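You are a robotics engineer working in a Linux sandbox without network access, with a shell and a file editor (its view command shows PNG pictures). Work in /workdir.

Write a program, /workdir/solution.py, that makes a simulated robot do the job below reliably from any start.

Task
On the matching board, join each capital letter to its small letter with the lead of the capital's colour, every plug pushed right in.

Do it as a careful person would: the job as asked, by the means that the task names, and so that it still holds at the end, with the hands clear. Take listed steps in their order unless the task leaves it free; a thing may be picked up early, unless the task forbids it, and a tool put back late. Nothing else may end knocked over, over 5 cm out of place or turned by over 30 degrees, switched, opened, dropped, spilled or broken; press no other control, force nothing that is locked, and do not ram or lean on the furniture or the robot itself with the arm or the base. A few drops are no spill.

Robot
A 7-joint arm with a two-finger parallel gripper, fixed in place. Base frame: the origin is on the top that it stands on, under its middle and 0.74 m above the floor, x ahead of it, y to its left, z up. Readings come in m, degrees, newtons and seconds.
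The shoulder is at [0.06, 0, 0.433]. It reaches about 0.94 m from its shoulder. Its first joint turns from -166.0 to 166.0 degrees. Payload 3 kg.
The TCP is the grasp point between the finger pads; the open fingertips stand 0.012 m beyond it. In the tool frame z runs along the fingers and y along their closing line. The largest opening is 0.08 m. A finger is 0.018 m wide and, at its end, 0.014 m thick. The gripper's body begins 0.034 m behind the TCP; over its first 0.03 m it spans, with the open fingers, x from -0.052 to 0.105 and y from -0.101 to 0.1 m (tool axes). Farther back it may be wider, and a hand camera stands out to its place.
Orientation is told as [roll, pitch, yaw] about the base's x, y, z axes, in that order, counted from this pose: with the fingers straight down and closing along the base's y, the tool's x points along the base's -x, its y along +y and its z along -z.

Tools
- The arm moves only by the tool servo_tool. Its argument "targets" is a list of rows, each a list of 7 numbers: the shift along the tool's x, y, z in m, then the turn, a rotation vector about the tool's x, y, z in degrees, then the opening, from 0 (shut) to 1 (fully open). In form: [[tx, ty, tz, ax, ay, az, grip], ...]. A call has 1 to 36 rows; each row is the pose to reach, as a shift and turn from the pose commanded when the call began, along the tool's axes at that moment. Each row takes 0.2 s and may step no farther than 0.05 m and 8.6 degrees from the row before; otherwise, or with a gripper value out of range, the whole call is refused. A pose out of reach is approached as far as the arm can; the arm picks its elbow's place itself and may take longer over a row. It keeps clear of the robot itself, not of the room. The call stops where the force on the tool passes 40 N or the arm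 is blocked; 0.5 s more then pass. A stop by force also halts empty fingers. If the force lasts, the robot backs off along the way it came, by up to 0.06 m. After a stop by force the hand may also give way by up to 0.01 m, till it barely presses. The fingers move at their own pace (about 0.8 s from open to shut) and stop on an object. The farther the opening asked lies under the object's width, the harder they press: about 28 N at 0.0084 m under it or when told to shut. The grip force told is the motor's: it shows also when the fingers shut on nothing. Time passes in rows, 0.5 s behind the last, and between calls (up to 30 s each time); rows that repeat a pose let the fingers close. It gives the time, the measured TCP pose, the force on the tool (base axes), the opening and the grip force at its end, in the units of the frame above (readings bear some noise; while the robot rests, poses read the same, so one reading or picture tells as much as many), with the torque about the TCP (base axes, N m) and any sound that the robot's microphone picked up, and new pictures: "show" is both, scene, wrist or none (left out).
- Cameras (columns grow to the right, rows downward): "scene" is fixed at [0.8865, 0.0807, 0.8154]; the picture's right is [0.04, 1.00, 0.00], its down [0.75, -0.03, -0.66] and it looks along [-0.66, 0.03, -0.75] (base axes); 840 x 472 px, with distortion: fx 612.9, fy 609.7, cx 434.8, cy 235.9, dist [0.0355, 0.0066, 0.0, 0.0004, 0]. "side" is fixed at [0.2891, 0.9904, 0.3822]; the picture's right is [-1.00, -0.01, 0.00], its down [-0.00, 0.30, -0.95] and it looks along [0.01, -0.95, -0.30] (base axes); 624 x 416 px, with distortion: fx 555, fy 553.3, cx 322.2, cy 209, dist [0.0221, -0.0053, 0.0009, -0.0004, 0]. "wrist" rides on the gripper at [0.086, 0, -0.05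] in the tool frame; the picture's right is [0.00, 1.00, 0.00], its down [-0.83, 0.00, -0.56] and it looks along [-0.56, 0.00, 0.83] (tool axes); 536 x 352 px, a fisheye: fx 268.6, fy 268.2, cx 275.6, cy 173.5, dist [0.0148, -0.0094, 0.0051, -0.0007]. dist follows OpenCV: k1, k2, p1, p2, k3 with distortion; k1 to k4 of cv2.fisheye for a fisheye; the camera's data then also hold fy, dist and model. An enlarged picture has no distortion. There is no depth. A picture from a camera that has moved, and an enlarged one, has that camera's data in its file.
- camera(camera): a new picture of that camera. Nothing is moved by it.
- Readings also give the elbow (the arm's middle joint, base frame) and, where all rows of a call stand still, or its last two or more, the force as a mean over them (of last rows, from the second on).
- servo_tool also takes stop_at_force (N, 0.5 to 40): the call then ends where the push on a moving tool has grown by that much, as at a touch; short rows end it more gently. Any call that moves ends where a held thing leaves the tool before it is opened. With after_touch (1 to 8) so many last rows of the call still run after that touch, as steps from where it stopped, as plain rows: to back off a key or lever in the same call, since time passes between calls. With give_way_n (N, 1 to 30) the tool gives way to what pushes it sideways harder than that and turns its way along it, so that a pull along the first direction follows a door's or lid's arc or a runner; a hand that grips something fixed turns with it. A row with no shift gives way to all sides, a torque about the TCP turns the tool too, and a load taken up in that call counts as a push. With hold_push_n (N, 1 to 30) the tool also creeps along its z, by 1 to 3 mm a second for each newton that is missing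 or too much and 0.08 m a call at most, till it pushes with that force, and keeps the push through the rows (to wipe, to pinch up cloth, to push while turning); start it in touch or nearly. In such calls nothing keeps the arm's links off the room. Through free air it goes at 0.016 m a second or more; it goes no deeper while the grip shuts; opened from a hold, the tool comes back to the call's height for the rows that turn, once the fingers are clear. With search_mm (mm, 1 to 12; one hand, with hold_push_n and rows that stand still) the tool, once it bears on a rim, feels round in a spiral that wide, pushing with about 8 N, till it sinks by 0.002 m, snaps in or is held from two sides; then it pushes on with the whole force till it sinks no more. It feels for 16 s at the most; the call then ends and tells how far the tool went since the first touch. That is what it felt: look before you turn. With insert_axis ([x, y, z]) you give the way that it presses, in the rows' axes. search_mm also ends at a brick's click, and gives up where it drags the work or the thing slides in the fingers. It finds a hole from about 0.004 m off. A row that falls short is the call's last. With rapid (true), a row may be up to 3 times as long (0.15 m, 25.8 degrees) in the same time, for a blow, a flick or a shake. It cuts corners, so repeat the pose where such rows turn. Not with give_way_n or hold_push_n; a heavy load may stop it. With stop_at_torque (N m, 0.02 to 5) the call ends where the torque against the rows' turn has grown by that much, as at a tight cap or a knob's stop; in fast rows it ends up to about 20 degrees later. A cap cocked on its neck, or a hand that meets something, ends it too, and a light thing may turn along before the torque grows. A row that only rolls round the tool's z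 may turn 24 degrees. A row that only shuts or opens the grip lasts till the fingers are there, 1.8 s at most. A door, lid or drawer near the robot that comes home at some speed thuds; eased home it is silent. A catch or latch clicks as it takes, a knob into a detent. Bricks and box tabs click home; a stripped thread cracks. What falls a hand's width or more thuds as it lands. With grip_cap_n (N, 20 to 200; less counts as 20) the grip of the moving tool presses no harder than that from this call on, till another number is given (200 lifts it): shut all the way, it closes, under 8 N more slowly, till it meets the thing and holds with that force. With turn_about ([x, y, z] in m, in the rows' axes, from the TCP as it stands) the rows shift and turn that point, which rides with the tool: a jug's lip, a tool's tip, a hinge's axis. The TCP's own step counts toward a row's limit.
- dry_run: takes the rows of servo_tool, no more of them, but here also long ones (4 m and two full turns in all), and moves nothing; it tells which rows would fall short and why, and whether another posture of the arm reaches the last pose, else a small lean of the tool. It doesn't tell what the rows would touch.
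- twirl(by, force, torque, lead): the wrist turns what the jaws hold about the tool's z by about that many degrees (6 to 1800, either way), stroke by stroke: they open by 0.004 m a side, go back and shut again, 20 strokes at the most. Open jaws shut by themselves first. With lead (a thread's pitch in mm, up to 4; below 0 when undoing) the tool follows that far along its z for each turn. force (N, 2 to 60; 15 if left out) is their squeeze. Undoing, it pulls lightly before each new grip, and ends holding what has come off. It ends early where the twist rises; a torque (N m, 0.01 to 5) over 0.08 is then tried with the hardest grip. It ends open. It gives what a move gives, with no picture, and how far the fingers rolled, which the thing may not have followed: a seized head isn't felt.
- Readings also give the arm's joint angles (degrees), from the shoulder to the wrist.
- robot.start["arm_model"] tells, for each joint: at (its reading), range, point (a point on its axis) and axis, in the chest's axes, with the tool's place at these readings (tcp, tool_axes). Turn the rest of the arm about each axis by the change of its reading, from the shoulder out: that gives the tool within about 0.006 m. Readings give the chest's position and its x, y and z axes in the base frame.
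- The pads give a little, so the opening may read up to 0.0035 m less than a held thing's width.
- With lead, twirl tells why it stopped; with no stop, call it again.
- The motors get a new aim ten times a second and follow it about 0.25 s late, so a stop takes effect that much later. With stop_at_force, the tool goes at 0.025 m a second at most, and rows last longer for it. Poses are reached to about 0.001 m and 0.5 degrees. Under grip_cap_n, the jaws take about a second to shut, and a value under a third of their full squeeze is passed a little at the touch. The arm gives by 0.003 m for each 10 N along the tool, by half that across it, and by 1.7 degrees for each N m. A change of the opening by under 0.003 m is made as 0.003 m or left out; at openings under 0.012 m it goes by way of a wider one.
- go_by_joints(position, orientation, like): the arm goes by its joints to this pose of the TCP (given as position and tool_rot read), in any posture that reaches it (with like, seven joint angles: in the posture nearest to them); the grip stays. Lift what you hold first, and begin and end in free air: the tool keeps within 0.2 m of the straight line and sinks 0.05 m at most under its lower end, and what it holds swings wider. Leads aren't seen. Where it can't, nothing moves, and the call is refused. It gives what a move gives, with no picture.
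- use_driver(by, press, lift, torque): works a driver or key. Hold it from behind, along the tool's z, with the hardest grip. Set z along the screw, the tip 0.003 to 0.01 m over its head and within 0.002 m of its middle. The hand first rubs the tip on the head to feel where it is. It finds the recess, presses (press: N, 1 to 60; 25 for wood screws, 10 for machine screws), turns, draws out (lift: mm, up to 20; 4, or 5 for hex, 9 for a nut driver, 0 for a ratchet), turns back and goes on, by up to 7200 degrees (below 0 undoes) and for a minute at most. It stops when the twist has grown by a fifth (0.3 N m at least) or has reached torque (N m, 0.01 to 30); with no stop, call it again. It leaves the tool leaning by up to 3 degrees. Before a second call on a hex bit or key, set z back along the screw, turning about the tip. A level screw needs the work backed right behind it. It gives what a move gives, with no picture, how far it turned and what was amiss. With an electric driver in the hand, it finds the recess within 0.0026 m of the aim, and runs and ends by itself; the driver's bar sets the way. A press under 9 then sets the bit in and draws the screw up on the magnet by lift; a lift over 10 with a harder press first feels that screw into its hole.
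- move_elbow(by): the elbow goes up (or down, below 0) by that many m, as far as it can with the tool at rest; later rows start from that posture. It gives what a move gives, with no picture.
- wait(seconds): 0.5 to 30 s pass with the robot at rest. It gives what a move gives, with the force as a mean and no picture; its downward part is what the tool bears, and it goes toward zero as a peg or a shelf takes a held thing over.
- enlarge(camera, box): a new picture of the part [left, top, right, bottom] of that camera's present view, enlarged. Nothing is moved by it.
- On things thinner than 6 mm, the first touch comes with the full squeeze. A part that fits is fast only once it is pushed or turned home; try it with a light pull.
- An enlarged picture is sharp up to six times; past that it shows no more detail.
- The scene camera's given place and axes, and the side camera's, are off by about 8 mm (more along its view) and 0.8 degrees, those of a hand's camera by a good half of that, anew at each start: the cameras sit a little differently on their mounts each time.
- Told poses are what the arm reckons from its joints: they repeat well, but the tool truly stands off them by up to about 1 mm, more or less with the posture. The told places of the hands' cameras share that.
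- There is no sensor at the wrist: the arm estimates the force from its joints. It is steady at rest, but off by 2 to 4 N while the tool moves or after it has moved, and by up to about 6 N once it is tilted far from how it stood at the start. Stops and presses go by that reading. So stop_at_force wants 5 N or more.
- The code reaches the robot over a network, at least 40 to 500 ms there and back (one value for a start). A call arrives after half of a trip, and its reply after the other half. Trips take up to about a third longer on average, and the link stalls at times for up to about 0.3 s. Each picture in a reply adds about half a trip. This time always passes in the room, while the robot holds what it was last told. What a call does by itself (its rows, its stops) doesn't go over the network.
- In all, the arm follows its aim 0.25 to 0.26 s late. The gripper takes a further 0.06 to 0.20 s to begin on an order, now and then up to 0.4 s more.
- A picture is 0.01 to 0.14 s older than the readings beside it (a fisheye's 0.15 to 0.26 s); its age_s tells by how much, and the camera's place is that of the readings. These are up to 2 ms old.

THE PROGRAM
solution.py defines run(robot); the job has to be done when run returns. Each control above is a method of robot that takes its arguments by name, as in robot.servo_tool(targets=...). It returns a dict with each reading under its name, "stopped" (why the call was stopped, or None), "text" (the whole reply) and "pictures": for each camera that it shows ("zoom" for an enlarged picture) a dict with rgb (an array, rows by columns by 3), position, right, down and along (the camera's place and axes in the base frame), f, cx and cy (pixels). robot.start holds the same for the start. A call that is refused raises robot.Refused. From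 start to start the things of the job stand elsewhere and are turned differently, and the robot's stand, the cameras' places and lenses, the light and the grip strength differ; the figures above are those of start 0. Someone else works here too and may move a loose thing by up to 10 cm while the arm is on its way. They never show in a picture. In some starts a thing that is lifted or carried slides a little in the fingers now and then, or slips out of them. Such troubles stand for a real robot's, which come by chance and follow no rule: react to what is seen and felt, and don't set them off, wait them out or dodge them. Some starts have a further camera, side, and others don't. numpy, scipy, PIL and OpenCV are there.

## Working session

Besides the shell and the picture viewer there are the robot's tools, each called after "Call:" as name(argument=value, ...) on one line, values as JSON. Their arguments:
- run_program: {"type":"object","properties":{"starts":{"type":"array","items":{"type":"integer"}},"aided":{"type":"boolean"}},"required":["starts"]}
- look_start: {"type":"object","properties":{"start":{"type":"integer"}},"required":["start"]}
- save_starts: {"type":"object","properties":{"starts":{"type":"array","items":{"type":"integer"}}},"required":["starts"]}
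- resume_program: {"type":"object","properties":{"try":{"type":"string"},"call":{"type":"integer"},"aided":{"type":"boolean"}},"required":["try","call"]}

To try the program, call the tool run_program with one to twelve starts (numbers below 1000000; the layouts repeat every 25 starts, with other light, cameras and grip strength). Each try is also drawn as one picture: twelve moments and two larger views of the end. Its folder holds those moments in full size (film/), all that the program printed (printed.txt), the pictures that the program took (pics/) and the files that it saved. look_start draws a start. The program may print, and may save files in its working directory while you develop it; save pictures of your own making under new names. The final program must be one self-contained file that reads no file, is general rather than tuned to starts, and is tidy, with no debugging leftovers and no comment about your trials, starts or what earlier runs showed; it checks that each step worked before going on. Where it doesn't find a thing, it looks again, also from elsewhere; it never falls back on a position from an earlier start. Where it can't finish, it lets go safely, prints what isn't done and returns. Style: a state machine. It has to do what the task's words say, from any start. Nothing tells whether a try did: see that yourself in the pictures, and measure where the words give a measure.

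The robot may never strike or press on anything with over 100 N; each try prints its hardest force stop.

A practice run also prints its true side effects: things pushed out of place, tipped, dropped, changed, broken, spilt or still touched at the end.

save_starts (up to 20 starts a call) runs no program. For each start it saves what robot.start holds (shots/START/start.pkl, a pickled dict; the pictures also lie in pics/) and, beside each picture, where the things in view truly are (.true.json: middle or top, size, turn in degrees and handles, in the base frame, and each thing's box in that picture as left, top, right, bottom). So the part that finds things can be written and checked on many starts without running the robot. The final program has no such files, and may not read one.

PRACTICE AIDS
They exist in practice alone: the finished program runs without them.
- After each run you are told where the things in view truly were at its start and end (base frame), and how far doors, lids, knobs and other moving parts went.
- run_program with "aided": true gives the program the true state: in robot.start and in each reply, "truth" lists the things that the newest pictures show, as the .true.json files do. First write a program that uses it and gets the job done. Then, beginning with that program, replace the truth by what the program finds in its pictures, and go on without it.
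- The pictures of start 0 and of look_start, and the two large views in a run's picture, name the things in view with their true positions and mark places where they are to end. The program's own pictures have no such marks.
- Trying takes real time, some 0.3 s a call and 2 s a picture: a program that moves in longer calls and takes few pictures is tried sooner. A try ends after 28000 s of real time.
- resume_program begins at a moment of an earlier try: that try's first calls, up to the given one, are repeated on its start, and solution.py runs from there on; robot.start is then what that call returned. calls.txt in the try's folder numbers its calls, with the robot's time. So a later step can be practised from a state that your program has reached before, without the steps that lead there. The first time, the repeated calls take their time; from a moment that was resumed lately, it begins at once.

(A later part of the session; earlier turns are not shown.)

```bash
cd /workdir/dev; cat parts/60_arm.py
```

```text
# ----------------------------------------------------------------------------- the arm

def hand_axes(yaw, lean):
    """Fingers down, camera toward yaw + 180 degrees; the hand leans away from that side by lean."""
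    return Rotation.from_euler('yz', [lean, yaw], degrees=True).as_matrix() @ TOOL_DOWN


def yaw_of(pose):
    return azimuth(pose.axes[:, 1]) - 90.0


def bearing(point):
    return azimuth(point - SHOULDER)


def radius(point):
    return np.linalg.norm(level(point - SHOULDER))


def lifted(pose, height=0.0):
    """The pose at this height or higher, and far enough from the shoulder for the arm to fold to it."""
    pose = pose.shifted(max(height - pose.place[2], 0.0) * UP)
    while np.linalg.norm(pose.at([0, 0, -WRIST]) - SHOULDER) < 0.32 or radius(pose.place) < 0.22:
        pose = pose.shifted(0.01 * heading(bearing(pose.place)))
    return pose


def swing(start, goal, other_way=False, upright=False):
    """Poses from start to goal, the hand turning about the vertical the way its last joint allows."""
    ends = [bearing(pose.place) + wrap(yaw_of(pose) - bearing(pose.place) - 35.0) + 35.0 for pose in (start, goal)]
    if other_way:
        ends[1] -= 360.0 * np.sign(ends[1] - ends[0])
    leans = [Rotation.from_matrix(turned(-np.radians(yaw) * UP) @ pose.axes @ TOOL_DOWN).as_rotvec()
             for yaw, pose in zip(ends, (start, goal))]
    count = int(max(3, abs(ends[1] - ends[0]) / 30.0, np.linalg.norm(goal.place - start.place) / 0.1)) + 1
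    poses = []
    for part in np.arange(1, count) / count:
        lean = leans[0] + part * (leans[1] - leans[0])
        if upright:
            lean = leans[0] * max(1 - count * part, 0) + leans[1] * max(1 - count * (1 - part), 0)
        axes = turned(np.radians(ends[0] + part * (ends[1] - ends[0])) * UP) @ turned(lean) @ TOOL_DOWN
        poses.append(lifted(Frame(start.place + part * (goal.place - start.place), axes)))
    return poses + [goal]


def viewpoint(target, distance, yaw, lean):
    """The hand's pose from which its camera looks straight at the target."""
    axes = hand_axes(yaw, lean)
    return Frame(target - axes @ (distance * EYE.axes[:, 2] + EYE.place), axes)


class Path:
    """Straight moves through some poses, measured in steps of at most this length and this turn."""

    def __init__(self, poses, length, degrees):
        turns = Rotation.from_matrix([pose.axes for pose in poses])
        self.places = np.array([pose.place for pose in poses])
        steps = np.maximum(np.linalg.norm(np.diff(self.places, axis=0), axis=1) / length,
                           np.degrees((turns[:-1].inv() * turns[1:]).magnitude()) / degrees)
        self.marks = np.concatenate([[0.0], np.cumsum(steps + 1e-6)])
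        self.turns, self.steps = Slerp(self.marks, turns), self.marks[-1]

    def at(self, steps):
        steps = np.minimum(steps, self.steps)
        places = np.column_stack([np.interp(steps, self.marks, self.places[:, k]) for k in range(3)])
        return [Frame(*pose) for pose in zip(places, self.turns(steps).as_matrix())]


class Arm:
    """Moves and pictures.  Every move is reckoned from the pose last measured."""

    def __init__(self, robot):
        self.robot = robot
        self.joints = Joints(robot.start)
        self.lens = robot.start['pictures']['wrist']
        self.mount = np.zeros(6)
        self.bias = np.zeros(3)     # from the arm's readings to the camera's
        self.opening = robot.start['finger_gap']
        self.sounds = set()
        self.note(robot.start)

    def note(self, reply):
        self.reply = reply
        axes = Rotation.from_euler('xyz', reply['tool_rot'], degrees=True).as_matrix() @ TOOL_DOWN
        self.pose = Frame(reply['position'] + self.bias, axes)
        self.angles = np.radians(reply['joint angles'])
        self.sounds.update((reply.get('heard') or '').replace(',', ' ').split())
        return reply

    @property
    def gap(self):
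        return self.reply['finger_gap']

    def rows(self, poses):
        grip = float(np.clip(self.opening / WIDEST, 0.0, 1.0))
        return [[*map(float, self.pose.local(pose.place)),
                 *map(float, Rotation.from_matrix(self.pose.axes.T @ pose.axes).as_rotvec(degrees=True)), grip]
                for pose in poses]

    def ease(self, *legs):
        """How easily the arm would go these ways, raising its elbow before each: 1 with room to spare, 0 not at all."""
        angles, pose, ease = self.angles, self.pose, 1.0
        for leg in filter(None, legs):
            angles, path = self.joints.elbow_up(angles), Path([pose, *leg], 0.1, 20.0)
            for pose in path.at(np.union1d(np.arange(1.0, path.steps), path.marks[1:])):
                angles = self.joints.solve(angles, pose)
                if angles is None:
                    return 0.0
                ease = min(ease, self.joints.comfort(angles))
        return max(ease, 0.0)

    def route(self, before, after, allowed=lambda path: True):
        """The easiest way through the poses before, round to the first of those after, and its ease with the rest."""
        best = None, 0.0
        for other_way, upright in product((False, True), repeat=2):
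            path = [*before, *swing(before[-1], after[0], other_way, upright)]
            ease = self.ease(path, after[1:]) * (0.6 if other_way else 1.0) if allowed(path) else 0.0
            if ease > best[1]:
                best = path, ease
            if ease > 0.6:
                break
        return best

    def raise_elbow(self):
        if np.abs(self.joints.elbow_up(self.angles) - self.angles).max() > 0.15:
            self.note(self.robot.move_elbow(by=0.4))

    def take(self, path, step=0.04):
        """Goes a way from route.  False if the arm doesn't get there."""
        self.raise_elbow()
        if not self.follow(path, step) or not self.pose.near(path[-1], 0.015, 3.0):
            return False
        self.raise_elbow()
        return True

    def follow(self, poses, step=0.04, rest=1, **guard):
        """Goes through the poses, starting and ending each call gently.  False if it was stopped on the way."""
        path = Path([self.pose, *poses], step, 7.5)
        calls = int(np.ceil(path.steps / 22))
        count = int(np.ceil(path.steps / calls))
        paces = np.ones(count) if count < 4 else np.concatenate([[0.35, 0.7], np.ones(count - 2), [0.7, 0.35]])
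        for call in range(calls):
            parts = np.append(np.cumsum(paces) / paces.sum(), np.ones(rest if call == calls - 1 else 0))
            poses = path.at((call + parts) * path.steps / calls)
            if self.note(self.robot.servo_tool(targets=self.rows(poses), **guard))['stopped']:
                return False
            if not self.pose.near(poses[-1], 0.02, 4.0):
                return False
        return True

    def feel(self, poses, force=8.0, step=0.005):
        """Goes slowly and stops at a touch.  True if nothing was touched."""
        return self.follow(poses, step, rest=1, stop_at_force=force)

    def settle(self, pose, distance=0.0003):
        for _ in range(3):
            if self.pose.near(pose, distance, 0.4) or not self.feel([pose], 12.0):
                break

    def grip(self, opening):
        self.opening = opening
        self.note(self.robot.servo_tool(targets=self.rows([self.pose] * 2)))

    def travel(self, goal):
        """Takes the empty hand to a pose in free air; where it can't from its posture, then from a plain one."""
        return self.joints.twist(self.angles) < 70.0 and self.go_over(goal) or self.unwind() and self.go_over(goal)

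    def go_over(self, goal):
        if self.pose.near(goal, 0.002, 1.0):
            return True
        if self.pose.near(goal, 0.15, 25.0) and min(self.pose.place[2], goal.place[2]) > 0.16 and self.ease([goal]):
            return self.follow([goal], rest=2)
        height = min(TRAVEL_HEIGHT, max(self.pose.place[2], goal.place[2]) + 0.1)
        path, _ = self.route([lifted(self.pose, height)], [lifted(goal, height), goal])
        if path is None:
            return False
        self.raise_elbow()
        return self.follow([*path, goal], rest=2)

    def look_down(self, target, distance, yaw):
        """Takes the camera over a place: straight over it, or where that is far out, as nearly as may be."""
        poses = [lifted(viewpoint(target, distance, yaw, lean)) for lean in (34.0, 24.0, 14.0, 4.0)]
        return self.travel(next((pose for pose in poses if np.linalg.norm(pose.at([0, 0, -WRIST]) - SHOULDER) < 0.64), poses[-1]))

    def unwind(self):
        """Goes by the joints to a plain posture, with the fingers down."""
        self.follow([lifted(self.pose, TRAVEL_HEIGHT + 0.1)])
        ahead = float(np.clip(bearing(self.pose.place), -70.0, 70.0))
        place = level(SHOULDER, 0.35) + 0.42 * heading(ahead)
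        try:
            self.note(self.robot.go_by_joints(position=place.tolist(), orientation=[0.0, 0.0, ahead],
                                              like=[ahead, -10.0, 0.0, 140.0, 0.0, 50.0, 0.0]))
        except self.robot.Refused:
            return False
        return True

    def look(self, points):
        """An enlarged picture of the hand camera that takes in these points, as far as it can."""
        eye = Frame(self.pose.at(EYE.place), self.pose.axes @ EYE.axes)
        local = Frame(eye.at(self.mount[:3]), eye.axes @ turned(self.mount[3:])).local(np.reshape(points, (-1, 3)))
        flat = np.clip(local[:, :2] / np.maximum(local[:, 2:], 1e-3), -1.5, 1.5)
        corners = np.array([[[x, y] for y in (flat[:, 1].min(), flat[:, 1].max())]
                            for x in (flat[:, 0].min(), flat[:, 0].max())])
        off = np.maximum(np.linalg.norm(corners, axis=-1, keepdims=True), 1e-9)
        pixels = [self.lens['cx'], self.lens['cy']] + self.lens['f'] * corners * np.arctan(off) / off
        size = np.array(self.lens['rgb'].shape[1::-1])
        low = np.clip([pixels[0, :, 0].max(), pixels[:, 0, 1].max()], 0, size - 40)
        high = np.clip([pixels[1, :, 0].min(), pixels[:, 1, 1].min()], low + 40, size)
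        reply = self.robot.enlarge(camera='wrist', box=[int(v) for v in (*low, *high)])
        picture = Picture(reply['pictures']['zoom'], self.mount)
        axes = picture.told_axes @ EYE.axes.T
        pose = Frame(picture.told_place - axes @ EYE.place, axes)
        self.bias, self.pose = self.bias + pose.place - self.pose.place, pose
        return picture
```

```bash
cd /workdir/dev; cat parts/70_plan.py
```

```text
# ----------------------------------------------------------------------------- room for the hand

def lattice(xs, ys, zs):
    return np.stack(np.meshgrid(xs, ys, zs), -1).reshape(-1, 3)


def finger_points(opening):
    ys = opening / 2 + np.array([0.0, 0.005, 0.01, 0.014])
    pads = lattice([-0.009, -0.003, 0.003, 0.009], [*ys, *-ys], [0.012, 0.007, 0.002, -0.008])
    ys = opening / 2 + np.array([0.002, 0.014, 0.026])
    return np.concatenate([pads, lattice([-0.0105, 0.0105], [*ys, *-ys], [-0.02, -0.03])])


def body_points():
    span = np.linspace(-0.101, 0.101, 19)
    ring = np.array([heading(angle) for angle in range(0, 360, 30)])
    corners = [(0.091, -0.084), (0.109, -0.070), (0.096, -0.0515), (0.076, -0.064), (0.06, -0.08), (0.045, -0.09)]
    camera = np.concatenate([np.linspace(*side, 5, endpoint=False) for side in zip(corners, corners[1:])])
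    return np.concatenate([
        lattice([-0.019, 0.0, 0.019], span, [-0.036]), lattice([-0.024, 0.024], span[::2], [-0.06, -0.085]),
        lattice([-0.052, -0.04], [-0.018, -0.006, 0.006, 0.018], [-0.048, -0.058, -0.07, -0.085]),
        [(x, y, z) for x, z in camera for y in (-0.0125, 0.0125)],
        *[ring * size - [0, 0, back] for size, back in ((0.046, 0.112), (0.05, 0.15), (0.06, 0.19), (0.06, 0.24))]])


BODY = body_points()


def table_outline(picture):
    """The lowest and highest corner of the wooden top, as far as the picture shows it."""
    grid = Grid((-0.2, -0.9), (0.9, 0.9), 0.005)
    points = grid.points(0.0)
    wood = wood_colour(picture)
    warm = (chroma(picture.sample(points)) @ wood / (wood @ wood) > 0.68) & picture.shows(points)
    labels, count = ndimage.label(ndimage.binary_opening(warm, iterations=3))
    top = labels == 1 + np.bincount(labels.ravel(), minlength=2)[1:].argmax()
    x, y = np.ma.array(grid.x, mask=~top), np.ma.array(grid.y, mask=~top)
    return np.array([[np.ma.median(x.min(0)), np.ma.median(y.min(1))], [np.ma.median(x.max(0)), np.ma.median(y.max(1))]])


@dataclass
class Room:
    """What the hand has to keep clear of."""
    board: Board
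    table: np.ndarray
    seated: dict = field(default_factory=dict)      # socket: lead

    def clearance(self, points):
        gaps = [box_gap(self.board.local(points), np.append(BOARD_MIDDLE, -0.05), np.append(BOARD_HALF, 0.05)),
                stand_gap(points)]
        for index in self.seated:
            foot = self.board.socket(index)
            gaps.append(segment_gap(points, foot, foot + (BARREL + RELIEF - 0.004) * UP) - PLUG_RADIUS)
        return min(gap.min() for gap in gaps)

    def stands(self, plug, eye=None):
        """Whether a plug that was seen (from eye alone, if given) is one of those in the sockets."""
        axes = [self.board.socket(index) + np.outer([0.0, 0.015, 0.03], UP) for index in self.seated]
        return any(segment_gap(axis, plug.middle, plug.middle if eye is None else eye).min() < 0.012 for axis in axes)

    def support(self, point):
        return self.board.place[2] if self.board.gap(point) < 0 else 0.0

    def table_margin(self, points):
        return min((points[..., :2] - self.table[0]).min(), (self.table[1] - points[..., :2]).min())


class Clutter:
    """Where the leads lie on the table, as all of the pictures that take in a place show it."""

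    def __init__(self, pictures, palette, board, grid):
        self.grid, self.plugs = grid, []
        points = grid.points(CORD_RADIUS)
        seen = np.array([picture.shows(points) for picture in pictures])
        self.leads = []
        for lead in range(len(palette.colours)):
            shares = np.array([picture.sample(points, palette.mask(picture, lead)) for picture in pictures])
            lying = (np.where(seen, shares, 1.0).min(0) > 0.3) & seen.any(0) & (board.gap(points) > 0.004)
            labels, _ = ndimage.label(ndimage.binary_dilation(lying, iterations=2))
            spans = [0] + [np.hypot(r.stop - r.start, c.stop - c.start) for r, c in ndimage.find_objects(labels)]
            self.leads.append(lying & (np.array(spans)[labels] * grid.step > 0.035))

    def distances(self, leads):
        """How far it is from each cell to any of these leads."""
        free = ~np.array(self.leads)[list(leads)].any(0)
        return np.minimum(cv2.distanceTransform(free.astype(np.uint8), cv2.DIST_L2, 5) * self.grid.step, 1.0)

    def strangers(self, lead):
        return self.distances([other for other in range(len(self.leads)) if other != lead])

    def lies_under(self, lead, other):
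        """Whether the other lead's cord hides more pieces of this one's than the other way round."""
        disc = cv2.getStructuringElement(cv2.MORPH_ELLIPSE, (21, 21))
        hidden = []
        for lower, upper in ((lead, other), (other, lead)):
            wide = cv2.dilate(self.leads[lower].astype(np.uint8), np.ones((3, 3), np.uint8))
            hidden.append(ndimage.label(self.leads[upper] & (cv2.morphologyEx(wide, cv2.MORPH_CLOSE, disc) > wide))[1])
        return hidden[0] > hidden[1]

    def cords(self, lead):
        """Places on the lead's cord, each with the way that it runs there."""
        cells = np.argwhere(self.leads[lead]) * self.grid.step + self.grid.low
        left, found = cells, []
        while len(left):
            near = cells[np.linalg.norm(cells - left[0], axis=1) < 0.009]
            left = left[np.linalg.norm(left - left[0], axis=1) > 0.012]
            if len(near) > 8:
                spread, ways = np.linalg.eigh(np.cov(near.T))
                if spread[0] < 0.0019 ** 2 and spread[1] > 0.004 ** 2:
                    found.append((level(near.mean(0), CORD_RADIUS), level(ways[:, 1])))
        return found


# ----------------------------------------------------------------------------- planning

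@dataclass
class Grasp:
    pose: Frame
    opening: float
    cost: float
    plug: Plug              # for a grasp of the cord, only its place and direction
    by_cord: bool

    @property
    def approach(self):
        """From where the hand last looks, down to the grasp."""
        outward = heading(bearing(self.pose.place)) * np.clip(0.30 - radius(self.pose.place), 0.0, 0.05)
        return [self.pose.shifted(0.06 * UP + outward), self.pose.shifted(0.02 * UP), self.pose]


def finger_drop(lean):
    """How far the leaning fingers reach below the TCP."""
    return 0.009 * abs(np.sin(np.radians(lean))) + 0.012 * np.cos(np.radians(lean))


def pinch(point, yaw, lean, support):
    return Frame(level(point, max(point[2], support + finger_drop(lean))), hand_axes(yaw, lean))


def from_behind(middle, way):
    """The pose for the right grasp of a plug that lies flat on the table."""
    return pinch(level(middle - (GRIP_BACK - BARREL / 2) * way), azimuth(way) + 180, PICK_LEAN, 0.0)


def gripped(lead):
    """A plug in the tool's axes, as the right grasp holds it."""
    plug = Plug(lead, PLUG_RADIUS * UP, heading(0.0))
    return plug.seen_from(from_behind(plug.middle, plug.axis))


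def grip_angle(held):
    return np.degrees(np.arctan2(held.axis[2], abs(held.axis[0])))


def awkwardness(pose):
    """0 for a pose that the arm takes easily, about 1 where it hardly can."""
    wrist = pose.at([0, 0, -WRIST])
    outward = heading(bearing(pose.place))
    folded = (0.36 - np.linalg.norm(wrist - SHOULDER)) / 0.07
    bent_back = (pose.axes[:, 2] @ outward - 0.5) / 0.21
    cramped = (0.21 - radius(pose.place) + 0.07 * pose.axes[:, 2] @ outward) / 0.06
    return max(folded, bent_back, cramped, (radius(wrist) - 0.62) / 0.1, 0.0)


def pressed_flat(plug, room):
    """How the plug will lie once the leaning hand has pressed its rising cord down."""
    support = room.support(plug.tip)
    if plug.tip[2] > support + 0.0075 or not -5.0 < plug.dip < 28.0 or room.support(plug.at(0.07)) != support:
        return plug
    axis = heading(azimuth(plug.axis))
    return Plug(plug.lead, level(plug.tip - (PIN + BARREL / 2) * axis, support + PLUG_RADIUS), axis)


def grasps(room, clutter, lead, plugs, tried):
    """The ways to take the lead that there is room for, best first; those like the poses tried before come late.

    The best is from behind a plug, leaning so that it can go straight to its socket.  Any
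    other grasp of a plug, or at last of the cord, only serves to lay it down somewhere better.
    """
    strangers = clutter.strangers(lead)
    anything = clutter.distances(range(len(clutter.leads)))
    found = []

    def offer(point, yaw, lean, opening, cost, plug, by_cord=False):
        grasp = Grasp(pinch(point, yaw, lean, room.support(point)), opening, cost, plug, by_cord)
        effort = awkwardness(grasp.pose)
        if effort > 1.3 or grasp.pose.at(BODY)[:, 2].min() < 0.004:
            return
        fingers = finger_points(opening)
        hand = np.concatenate([fingers, BODY])
        clear = room.clearance(np.concatenate([pose.at(BODY) for pose in grasp.approach]))
        if clear < 0.003 or room.clearance(grasp.pose.shifted(0.004 * UP).at(fingers)) < 0.003:
            return
        points = grasp.pose.at(hand)
        low = points[points[:, 2] < grasp.pose.place[2] + 0.02]
        jaws = point + np.outer(np.linspace(-0.5, 0.5, 9) * opening, grasp.pose.axes[:, 1])
        loose = [segment_gap(np.concatenate([low, jaws]), *other.at([-0.004, BARREL + 0.004])).min() - PLUG_RADIUS
                 for other in clutter.plugs if other is not plug]
        treads = points[:len(fingers)][points[:len(fingers), 2] < 0.005]
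        loose += [clutter.grid.read(anything, treads, 0.05).min(initial=0.05),
                  clutter.grid.read(strangers, jaws, 0.05).min()]
        if min(loose) > 0.001:
            grasp.cost += 1.5 * effort ** 2 + max(1 - clear / 0.015, 0) + max(1 - min(loose) / 0.005, 0)
            grasp.cost += sum(2.0 * grasp.pose.near(pose, 0.015, 20.0) + grasp.pose.near(pose, 0.02, 181.0) for pose in tried)
            found.append(grasp)

    for plug in plugs:
        flat, ahead = pressed_flat(plug, room), azimuth(plug.axis)
        for slant in (0, -12, 12, -24, 24, -40, 40, -55, 55):
            opening = (2 * PLUG_RADIUS + 0.018 * abs(np.sin(np.radians(slant)))) / np.cos(np.radians(slant)) + 0.011
            lean = min(PICK_LEAN, GRIP_ANGLE - flat.dip)
            if abs(slant) < 30 and lean + flat.dip > PICK_LEAN - 3:
                offer(flat.at(GRIP_BACK), ahead + 180 + slant, lean, opening, abs(slant) / 20, plug)
            for side, lean in product((180, 0), (35, 20, 0, -15, -30)):
                offer(plug.middle, ahead + side + slant, lean, opening,
                      3.5 + abs(slant) / 20 + 1.5 * (side == 0) + abs(lean - 10) / 60, plug)
    for point, way in clutter.cords(lead):
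        ends = [(np.linalg.norm(plug.at(BARREL + RELIEF + 0.02) - point), plug) for plug in plugs]
        distance, plug = min(ends, key=lambda end: end[0], default=(0.1, None))
        ahead = azimuth(way if plug is None else way * np.sign(way @ (plug.middle - point)))
        for slant, side, lean in product((0, -30, 30), (180, 0), (20, 0, -20)):
            offer(point, ahead + side + slant, lean, 0.014 + abs(slant) * 0.0003,
                  7.5 + 15 * distance + abs(slant) / 30 + (side == 0) / 2 + abs(lean) / 60,
                  Plug(lead, point, heading(ahead)), True)
    return sorted(found, key=lambda grasp: grasp.cost)


def berth_cost(room, grid, strangers, middle, way):
    """How poor a place this is for a plug to lie in until it is taken to its socket."""
    pose = from_behind(middle, way)
    margin = room.table_margin(middle + np.outer([0.03, -0.1], way))
    clear = room.clearance(pose.at(BODY))
    crowd = grid.read(strangers, middle + np.outer([0.03, 0.0, -0.04], way), 0.1).min()
    return (2 * awkwardness(pose) ** 2 + 3 * max(1 - margin / 0.09, 0) ** 2 + 10 * (margin < 0.02)
            + 2 * max(1 - clear / 0.035, 0) ** 2 + 2.5 * max(1 - crowd / 0.06, 0) ** 2)


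def best_trail(room, clutter, lead, index):
    """The cost of the best direction from a capital in which to leave its lead's other plug lying, and that direction.

    The hand pushes the cord behind the capitals' row, so only from the row's ends can it run toward the front.
    """
    strangers = clutter.strangers(lead)
    loose = clutter.distances([k for k in range(len(clutter.leads)) if k != lead and k not in room.seated.values()])
    socket = room.board.socket(index)
    empty = np.array([room.board.socket(k) for k in range(len(SOCKETS)) if k != index and k not in room.seated])
    angles = np.arange(-45 if index == len(COLUMNS) - 1 else 0, 226 if index == 0 else 181, 3)

    def cost(way):
        cord = socket + np.outer(np.linspace(0.06, TETHER, 20), way)
        crossed = clutter.grid.read(loose, cord, 0.1).min() < 0.015
        covered = (segment_gap(empty, socket, cord[-1]) < 0.025).sum()
        cramped = max(1 - box_gap(cord, STAND_MIDDLE, STAND_HALF).min() / 0.04, 0)
        return berth_cost(room, clutter.grid, strangers, cord[-1], way) + 1.5 * crossed + 0.5 * covered + 2 * cramped

    ways = [heading(azimuth(room.board.axes[:, 0]) + angle) for angle in angles]
    return min(((cost(way), way) for way in ways), key=lambda entry: entry[0])


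def berths(room, clutter, lead, source, anchor):
    """Good places (middle, way) to lay a plug down in that was taken up at source, best first.

    A plugged lead may be caught on others, so it isn't stretched farther than it lay; a loose one needs a free lane.
    """
    strangers = clutter.strangers(lead)
    found = []
    for middle in Grid(room.table[0] + 0.06, room.table[1] - 0.06, 0.035).points(0.0).reshape(-1, 3):
        distance = np.linalg.norm(level(middle - source))
        if distance > 0.4 or room.board.gap(middle) < 0.04 or not 0.24 < radius(middle) < 0.6:
            continue
        if anchor is not None and np.linalg.norm(level(middle - anchor)) > TETHER:
            continue
        for way in map(heading, range(0, 360, 20)):
            if anchor is None:
                lane = middle - np.outer(np.linspace(0.05, 0.35, 11), way)
                gap = min(clutter.grid.read(strangers, lane, 0.1).min(), room.clearance(lane), room.table_margin(lane))
                cost = 2 * distance + 2.5 * max(1 - gap / 0.05, 0)
            else:
                stretch = np.linalg.norm(level(middle - anchor)) - max(np.linalg.norm(level(source - anchor)), 0.2)
                cost = 5 * distance + 40 * max(stretch, 0) + (wrap(azimuth(way) - azimuth(middle - anchor)) / 70) ** 2
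            if cost < 5.0:
                found.append((cost + berth_cost(room, clutter.grid, strangers, middle, way), middle, way))
    return [(middle, way) for _, middle, way in sorted(found, key=lambda entry: entry[0])]


def straightened(held, index):
    """The plug as its socket has to pivot it in the fingers, if it is held too flat for the hand to have room."""
    lack = np.clip(LEAST_ANGLES[index // len(COLUMNS)] - grip_angle(held), 0.0, 9.0)
    axis = turned([0.0, -np.radians(lack), 0.0]) @ held.axis
    return Plug(held.lead, held.at(GRIP_BACK) + (GRIP_BACK - BARREL / 2) * axis, axis)


def upright(held, board, index, turn, height):
    """The pose that holds the plug's tip this high over a socket, the hand leaning off over the small letters."""
    axis = straightened(held, index).axis
    behind = unit(np.cross(axis, np.cross([0.0, 0.0, -1.0], axis)))
    down, back = -board.axes[:, 2], board.axes @ heading(turn - 90.0)
    axes = np.column_stack([down, back, np.cross(down, back)]) @ np.array([axis, behind, np.cross(axis, behind)])
    return Frame(board.socket(index) - height * down - axes @ held.tip, axes)


def insertion_turns(room, held, index):
    """The ways (cost, turn) that the hand has room to lean in while it pushes this plug home, best first."""
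    found = []
    for turn in (0, -5, 5, -10, 10, -20, 20, -30, 30, -45, 45):
        home = upright(straightened(held, index), room.board, index, turn, -PIN)
        hand = home.at(np.concatenate([BODY, finger_points(0.026)]))
        clear = min(room.clearance(hand), hand[:, 2].min() - 0.004)
        if clear > 0.001:
            found.append((abs(turn) / 50 + max(1 - clear / 0.005, 0), turn))
    return sorted(found)


def cord_on_socket(board, index, views):
    """Where a cord lies on a socket's disc, as all these (picture, masks) views show it, and the way off the disc."""
    spots = lattice(*[np.arange(-0.0075, 0.0076, 0.0005)] * 2, CORD_RADIUS)
    spots = spots[np.linalg.norm(spots[:, :2], axis=1) < 0.0072]
    points = board.at(SOCKETS[index] + spots)[None]
    shares = np.min([[picture.sample(points, mask)[0] for mask in masks] for picture, masks in views], axis=0)
    covered = spots[shares.max(0) > 0.5] * [1, 1, 0]
    if len(covered) < 20:
        return None
    middle = covered.mean(0)
    across = middle if np.linalg.norm(middle) > 0.003 else level(np.linalg.eigh(np.cov(covered[:, :2].T))[1][:, 0])
    return board.axes @ middle, board.axes @ unit(across if across @ middle >= 0 else -across)
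```

```bash
cd /workdir/dev; sed -n 1,300p parts/80_job.py
```

```text
# ----------------------------------------------------------------------------- the job

class Job:
    """The state machine.  Each state is a method that returns the next one, or None at the end.

    survey -> study -> overlook -> choose -> seek -> approach -> take -> carry -> align -> enter
    -> push -> release -> leave -> overlook ...  When no plug is left: inspect -> finish.

    A plug that can't be taken the right way where it lies, or has slid in the fingers, goes through
    relay and regrip.  A cord on the socket calls for sweep, a pin on the rim for withdraw, and a plug
    that stands out for press or pull_out.  What comes to nothing ends in let_go and a new look.
    """

    def __init__(self, robot):
        self.arm = Arm(robot)
        self.room = self.palette = self.clutter = None
        self.capitals, self.smalls = [], []     # the sockets of each lead
        self.home = set()                       # the sockets whose plugs are right in
        self.overview, self.in_vain = [], 0
        self.lead = self.socket = None          # the plug in work
        self.plugs, self.nearby = [], None      # what seek found
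        self.grasp = self.held = None           # held is the plug in the tool's axes
        self.rest = None                        # where the rest of its lead lies
        self.turn = 0.0                         # of the hand about the socket
        self.obstacle = None                    # a cord on the socket
        self.misses, self.presses, self.proud = 0, 0, 0.0
        self.tries, self.tried = Counter(), []

    def run(self):
        state = self.survey
        while state is not None:
            state = state()

    @property
    def board(self):
        return self.room.board

    @property
    def anchor(self):
        """The socket that the other plug of the lead in work is in, if any."""
        return next((self.board.socket(k) for k, lead in self.room.seated.items() if lead == self.lead), None)

    def spent(self, what, limit):
        self.tries[what] += 1
        return self.tries[what] > limit

    # ---- looking

    def view(self, picture, lead=None):
        return picture, self.palette.mask(picture, self.lead if lead is None else lead)

    def tile(self, lead):
        return np.array([SOCKETS[self.capitals[lead]][0], TILE_V])

    def empty_sockets(self):
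        return [k for k in range(len(SOCKETS)) if k not in self.room.seated]

    def track_board(self, picture):
        """Brings the board's pose up to date from a picture from above.  False if it doesn't show."""
        board = self.board
        if not self.palette.tiles_fit(picture, board, self.capitals):
            board = spot_board(picture)
            if board is None:
                return False
        for reach in (0.016, 0.004):
            sightings = sight_sockets(picture, board, self.empty_sockets(), reach)
            if sightings:
                board = fit_board(sightings, board, reach)
        if not self.palette.tiles_fit(picture, board, self.capitals):
            return False
        self.room.board = board
        return True

    def look_closely(self, target, across):
        """Finds the plugs and cords round a place from two sides."""
        pictures = []
        for side in (-1, 1):
            if not self.arm.look_down(level(target) + side * 0.055 * across, 0.28, bearing(target)):
                return False
            pictures.append(self.arm.look(square(level(target), 0.14)))
        self.nearby = Clutter(pictures, self.palette, self.board, Grid(target - 0.18, target + 0.18, 0.001))
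        for lead in range(len(self.capitals)):
            views = [self.view(picture, lead) for picture in pictures]
            self.nearby.plugs += [plug for plug in locate_plugs(views, lead, self.board, self.tile(lead))
                                  if not self.room.stands(plug)]
        self.plugs = [plug for plug in self.nearby.plugs if plug.lead == self.lead]
        return True

    def measure_held(self):
        """Measures how the plug sits in the fingers.  False if no plug is seen there."""
        guess = self.held.carried_by(self.arm.pose)
        side = self.arm.pose.axes[:, 1]
        picture = self.arm.look([guess.at(back) + side * off for back in (-0.007, 0.039) for off in (-0.01, 0.01)])
        plug = find_held(self.held.carried_by(self.arm.pose), self.arm.pose, self.view(picture))
        if plug is not None:
            self.held = plug.seen_from(self.arm.pose)
        return plug is not None

    # ---- states

    def survey(self):
        """Finds the table and, roughly, the board."""
        if self.spent('survey', 6):
            return self.finish
        middle = np.array([0.35, (0.0, 0.2, -0.2)[(self.tries['survey'] - 1) % 3], 0.0])
        self.arm.opening = WIDEST
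        self.arm.look_down(middle, 0.55, bearing(middle))
        picture = self.arm.look(square(middle, 0.75))
        board = spot_board(picture)
        if board is None:
            return self.survey
        self.room = Room(board, table_outline(picture))
        return self.study

    def study(self):
        """Calibrates the hand camera on the sockets, and reads the letters and their colours."""
        board, pictures, sightings = self.board, [], []
        for turn, lean, distance in ((-20, 34, 0.27), (80, 20, 0.27), (160, -10, 0.27), (160, -30, 0.22)):
            if self.arm.travel(viewpoint(board.place, distance, bearing(board.place) + turn, lean)):
                pictures.append(self.arm.look(board.at(square(np.zeros(3), np.append(BOARD_HALF + 0.02, 0.0)))))
                seen = sight_sockets(pictures[-1], board, range(len(SOCKETS)), 0.016)
                if len(seen) < 3:
                    return self.survey
                board = fit_board(seen, board, 0.03) if not sightings else board
                sightings += seen
        if len(pictures) < 3:
            return self.survey
        mount, board = calibrate(sightings, board)
        sightings = [s for picture in pictures for s in sight_sockets(picture, board, range(len(SOCKETS)), 0.003)]
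        if len(sightings) < 6 * len(pictures):
            return self.survey
        self.arm.mount, self.room.board = calibrate(sightings, board)
        self.capitals = read_row(pictures, self.board, [0, 1, 2, 3], LETTERS)
        self.smalls = read_row(pictures, self.board, [4, 5, 6, 7], LETTERS.lower())
        self.palette = Palette(pictures, self.board, self.capitals)
        return self.overlook

    def overlook(self):
        """Looks at the board and both sides of it from high up; after a look in vain, from elsewhere."""
        if self.in_vain > 12:
            return self.finish
        aside = (0.0, -0.2, 0.2)[self.in_vain % 3]
        middle = np.array([max(self.board.place[0], 0.3) + 0.03, self.board.place[1] * 0.8 + aside, 0.0])
        self.arm.opening = 0.014
        self.arm.look_down(middle, 0.52, bearing(middle) / 2)
        self.overview = [self.arm.look(square(level(self.board.place) + [0.02, side * 0.19, 0.0], 0.35)) for side in (-1, 1)]
        if not any(map(self.track_board, self.overview)) and not self.track_board(self.arm.look(square(middle, 0.5))):
            self.in_vain += 1
            return self.overlook
        self.clutter = Clutter(self.overview, self.palette, self.board, Grid(*self.room.table, 0.0015))
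        return self.choose

    def choose(self):
        """Takes the next plug in work: the capitals first, and a lead that lies on top before one that lies under it."""
        seated = self.room.seated
        capitals = [(self.capitals.index(index), index) for index in (3, 2, 0, 1) if index not in seated]
        smalls = [(lead, self.smalls[lead]) for lead in reversed(seated.values()) if self.smalls[lead] not in seated]
        for waiting in (capitals, smalls):
            waiting = [(lead, index) for lead, index in waiting if self.tries['seek', index] < MOST_TRIES]
            costs = [0.25 * rank + 0.5 * max(self.tries['seek', index] - 1, 0)
                     + 3.0 * any(self.clutter.lies_under(lead, other) for other, _ in waiting if other != lead)
                     + (best_trail(self.room, self.clutter, lead, index)[0] if index in self.capitals else 0.0)
                     for rank, (lead, index) in enumerate(waiting)]
            if waiting:
                self.lead, self.socket = waiting[np.argmin(costs)]
                return self.seek
        return self.inspect

    def seek(self):
        """Finds the lead's loose plugs, or failing that its cord."""
        self.tries['seek', self.socket] += 1
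        self.arm.opening = WIDEST
        spots = [plug for picture in self.overview
                 for plug in spot_plugs(*self.view(picture), self.lead, self.board, self.tile(self.lead))
                 if not self.room.stands(plug, picture.place)]
        visited = []
        for place, way in [(plug.middle, plug.axis) for plug in spots] + self.clutter.cords(self.lead)[::6]:
            if len(visited) == 3 or any(np.linalg.norm(place - other) < 0.08 for other in visited):
                continue
            visited.append(place)
            if self.look_closely(place - 0.02 * way, np.cross(UP, way)):
                if self.plugs or (not spots and self.nearby.cords(self.lead)):
                    self.in_vain = 0
                    return self.approach
        self.in_vain += 1
        return self.overlook

    def approach(self):
        """Brings the open fingers over the lead, for the best grasp in reach."""
        arm, best = self.arm, (np.inf, None, None)
        for grasp in grasps(self.room, self.nearby, self.lead, self.plugs, self.tried)[:60]:
            if grasp.cost > best[0]:
                break
            path, ease = arm.route([lifted(arm.pose, 0.17)], [lifted(grasp.approach[0], 0.17), *grasp.approach])
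            if path is not None and grasp.cost + 2.0 * (1.0 - ease) ** 2 < best[0]:
                best = grasp.cost + 2.0 * (1.0 - ease) ** 2, grasp, path
        _, grasp, path = best
        if grasp is None:
            return self.overlook
        self.tried.append(grasp.pose)
        arrived = arm.take(path) and arm.follow(grasp.approach[:1], step=0.02, rest=2)
        self.grasp = self.confirm(grasp) if arrived else None
        if self.grasp is None:
            return self.back_off
        self.rest = self.nearby.grid.points(0.0)[self.nearby.leads[self.lead]].mean(0) if self.nearby.leads[self.lead].any() else grasp.pose.place
        arm.grip(grasp.opening)
        return self.take if arm.feel(self.grasp.approach[1:2]) else self.back_off

    def confirm(self, grasp):
        """The grasp corrected by a last look from just above it, or None if the lead is no longer there."""
        arm, plug, hover = self.arm, grasp.plug, self.arm.pose
        area = square(plug.middle, 0.035)
        views = [self.view(arm.look(area))]
        if grasp.by_cord:
            return grasp if views[0][0].sample(plug.middle + lattice(*[(-0.002, 0, 0.002)] * 2, 0)[None], views[0][1]).max() > 0.5 else None
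        side = hover.axes[:, 1] * np.sign(hover.axes[:, 1] @ heading(bearing(hover.place)))
        aside = hover.shifted(0.035 * side)
        if self.room.clearance(aside.at(np.concatenate([BODY, finger_points(WIDEST)]))) > 0.005:
            arm.follow([aside], step=0.02, rest=2)
            views.append(self.view(arm.look(area)))
        seen, met = fit_plug(plug, views, doubt=lambda p: [(p.middle[2] - plug.middle[2]) / 0.002, (p.dip - plug.dip) / 4])
        if met < 0.5 or np.linalg.norm(seen.middle - plug.middle) > 0.006:
            return None
        spin = turned(np.radians(azimuth(seen.axis) - azimuth(plug.axis)) * UP)
        place = level(seen.middle) + spin @ (grasp.pose.place - level(plug.middle))
        grasp = replace(grasp, pose=Frame(place, spin @ grasp.pose.axes), plug=seen)
        arm.follow(grasp.approach[:1], step=0.02, rest=0)
        return grasp

    def take(self):
        """Lowers the fingers round the lead, shuts them and lifts it a little."""
        arm, grasp = self.arm, self.grasp
        if not self.descend(grasp.pose):
            return self.back_off
        arm.grip(0.0)
        if not self.holding():
            return self.let_go
        self.held = grasp.plug.seen_from(arm.pose)
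        self.held.middle[1], self.held.axis = 0.0, unit(self.held.axis * [1, 0, 1])
        arm.feel([arm.pose.shifted(0.025 * UP)], 15.0)
        if not self.faces_camera() or not self.measure_held():
            return self.relay
        astray = np.linalg.norm(self.held.at(GRIP_BACK) - gripped(self.lead).at(GRIP_BACK))
        return self.carry if astray < 0.006 and grip_angle(self.held) > PICK_LEAN - 8.0 else self.relay

    def descend(self, pose):
        """Lowers the fingers to a pose at the table.  False if something thicker than a cord is in the way."""
        arm = self.arm
        if not arm.feel([pose.shifted(0.005 * UP)]) and arm.pose.place[2] > pose.place[2] + 0.006:
            return False
        arm.settle(pose.shifted(0.005 * UP), 0.0007)
        if not arm.feel([pose.shifted(-0.0025 * UP)], 5.0, 0.0012):
            arm.follow([arm.pose.shifted(0.0004 * UP)])
        return arm.pose.place[2] < pose.place[2] + 0.0052

    def holding(self):
        return (0.0008 < self.arm.gap < 0.0085) if self.grasp.by_cord else (0.009 < self.arm.gap < 0.0135)

    def faces_camera(self):
        """Whether the hand holds a plug, with the pin on the camera's side."""
        return not self.grasp.by_cord and self.held.axis[0] > 0

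    def within_tether(self, path):
        anchor = self.anchor
        return anchor is None or all(np.linalg.norm(pose.place - anchor - 0.04 * UP) < TETHER + 0.015 for pose in path[1:])

    def lift_off(self, poses):
        """The easiest way up and round to the first of these poses, and its ease with the rest.

        It rises toward the rest of the lead, which peels it off instead of dragging it; a loose lead till it hangs.
        """
        pose, anchor, best = self.arm.pose, self.anchor, (None, 0.0)
        toward = level((self.rest if anchor is None else anchor) - pose.place)
        place = pose.place + unit(toward) * min(np.linalg.norm(toward), 0.08)
        for axes in (pose.axes, hand_axes(yaw_of(pose), 30.0), hand_axes(yaw_of(pose), 10.0)):
            if best[1] < 0.6:
                up = [lifted(Frame(place, axes), height) for height in ((0.2, HANG_HEIGHT) if anchor is None else (0.2,))]
                best = max(best, self.arm.route([pose.shifted(0.03 * UP), *up], poses, self.within_tether), key=lambda way: way[1])
        return best

    def way_to_socket(self, turn, trail):
        """The poses from high over the socket down to the first look at it; a loose end is laid along the trail."""
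        hover, anchor = upright(self.held, self.board, self.socket, turn, HOVER), self.anchor
        if anchor is not None:
            outward = unit(level(hover.axes[:, 0]))
            return [lifted(replace(hover, place=level((anchor + hover.place) / 2 + 0.06 * outward, 0.27))),
                    hover.shifted(0.06 * outward + 0.04 * UP), hover.shifted(0.04 * outward), hover]
        poses = []
        for distance, height in ((0.3, HANG_HEIGHT), (0.29, 0.3), (0.18, 0.245), (0.08, 0.19)):
            place = level(hover.place + distance * trail, height)
            yaw = wrap(yaw_of(hover) - bearing(place) - 180.0)
            pose = Frame(place, turned(-np.radians(max(yaw - 10.0, 0.0)) * UP) @ hover.axes)
            poses.append(lifted(pose.shifted(unit(level(pose.axes[:, 0])) * 0.07 * min(distance / 0.29, 1.0))))
        return [*poses, hover]

    def carry(self):
        """Brings the plug upright over its socket."""
        arm, best = self.arm, (np.inf, None, None, None)
        trail = best_trail(self.room, self.clutter, self.lead, self.socket)[1] if self.anchor is None else None
```

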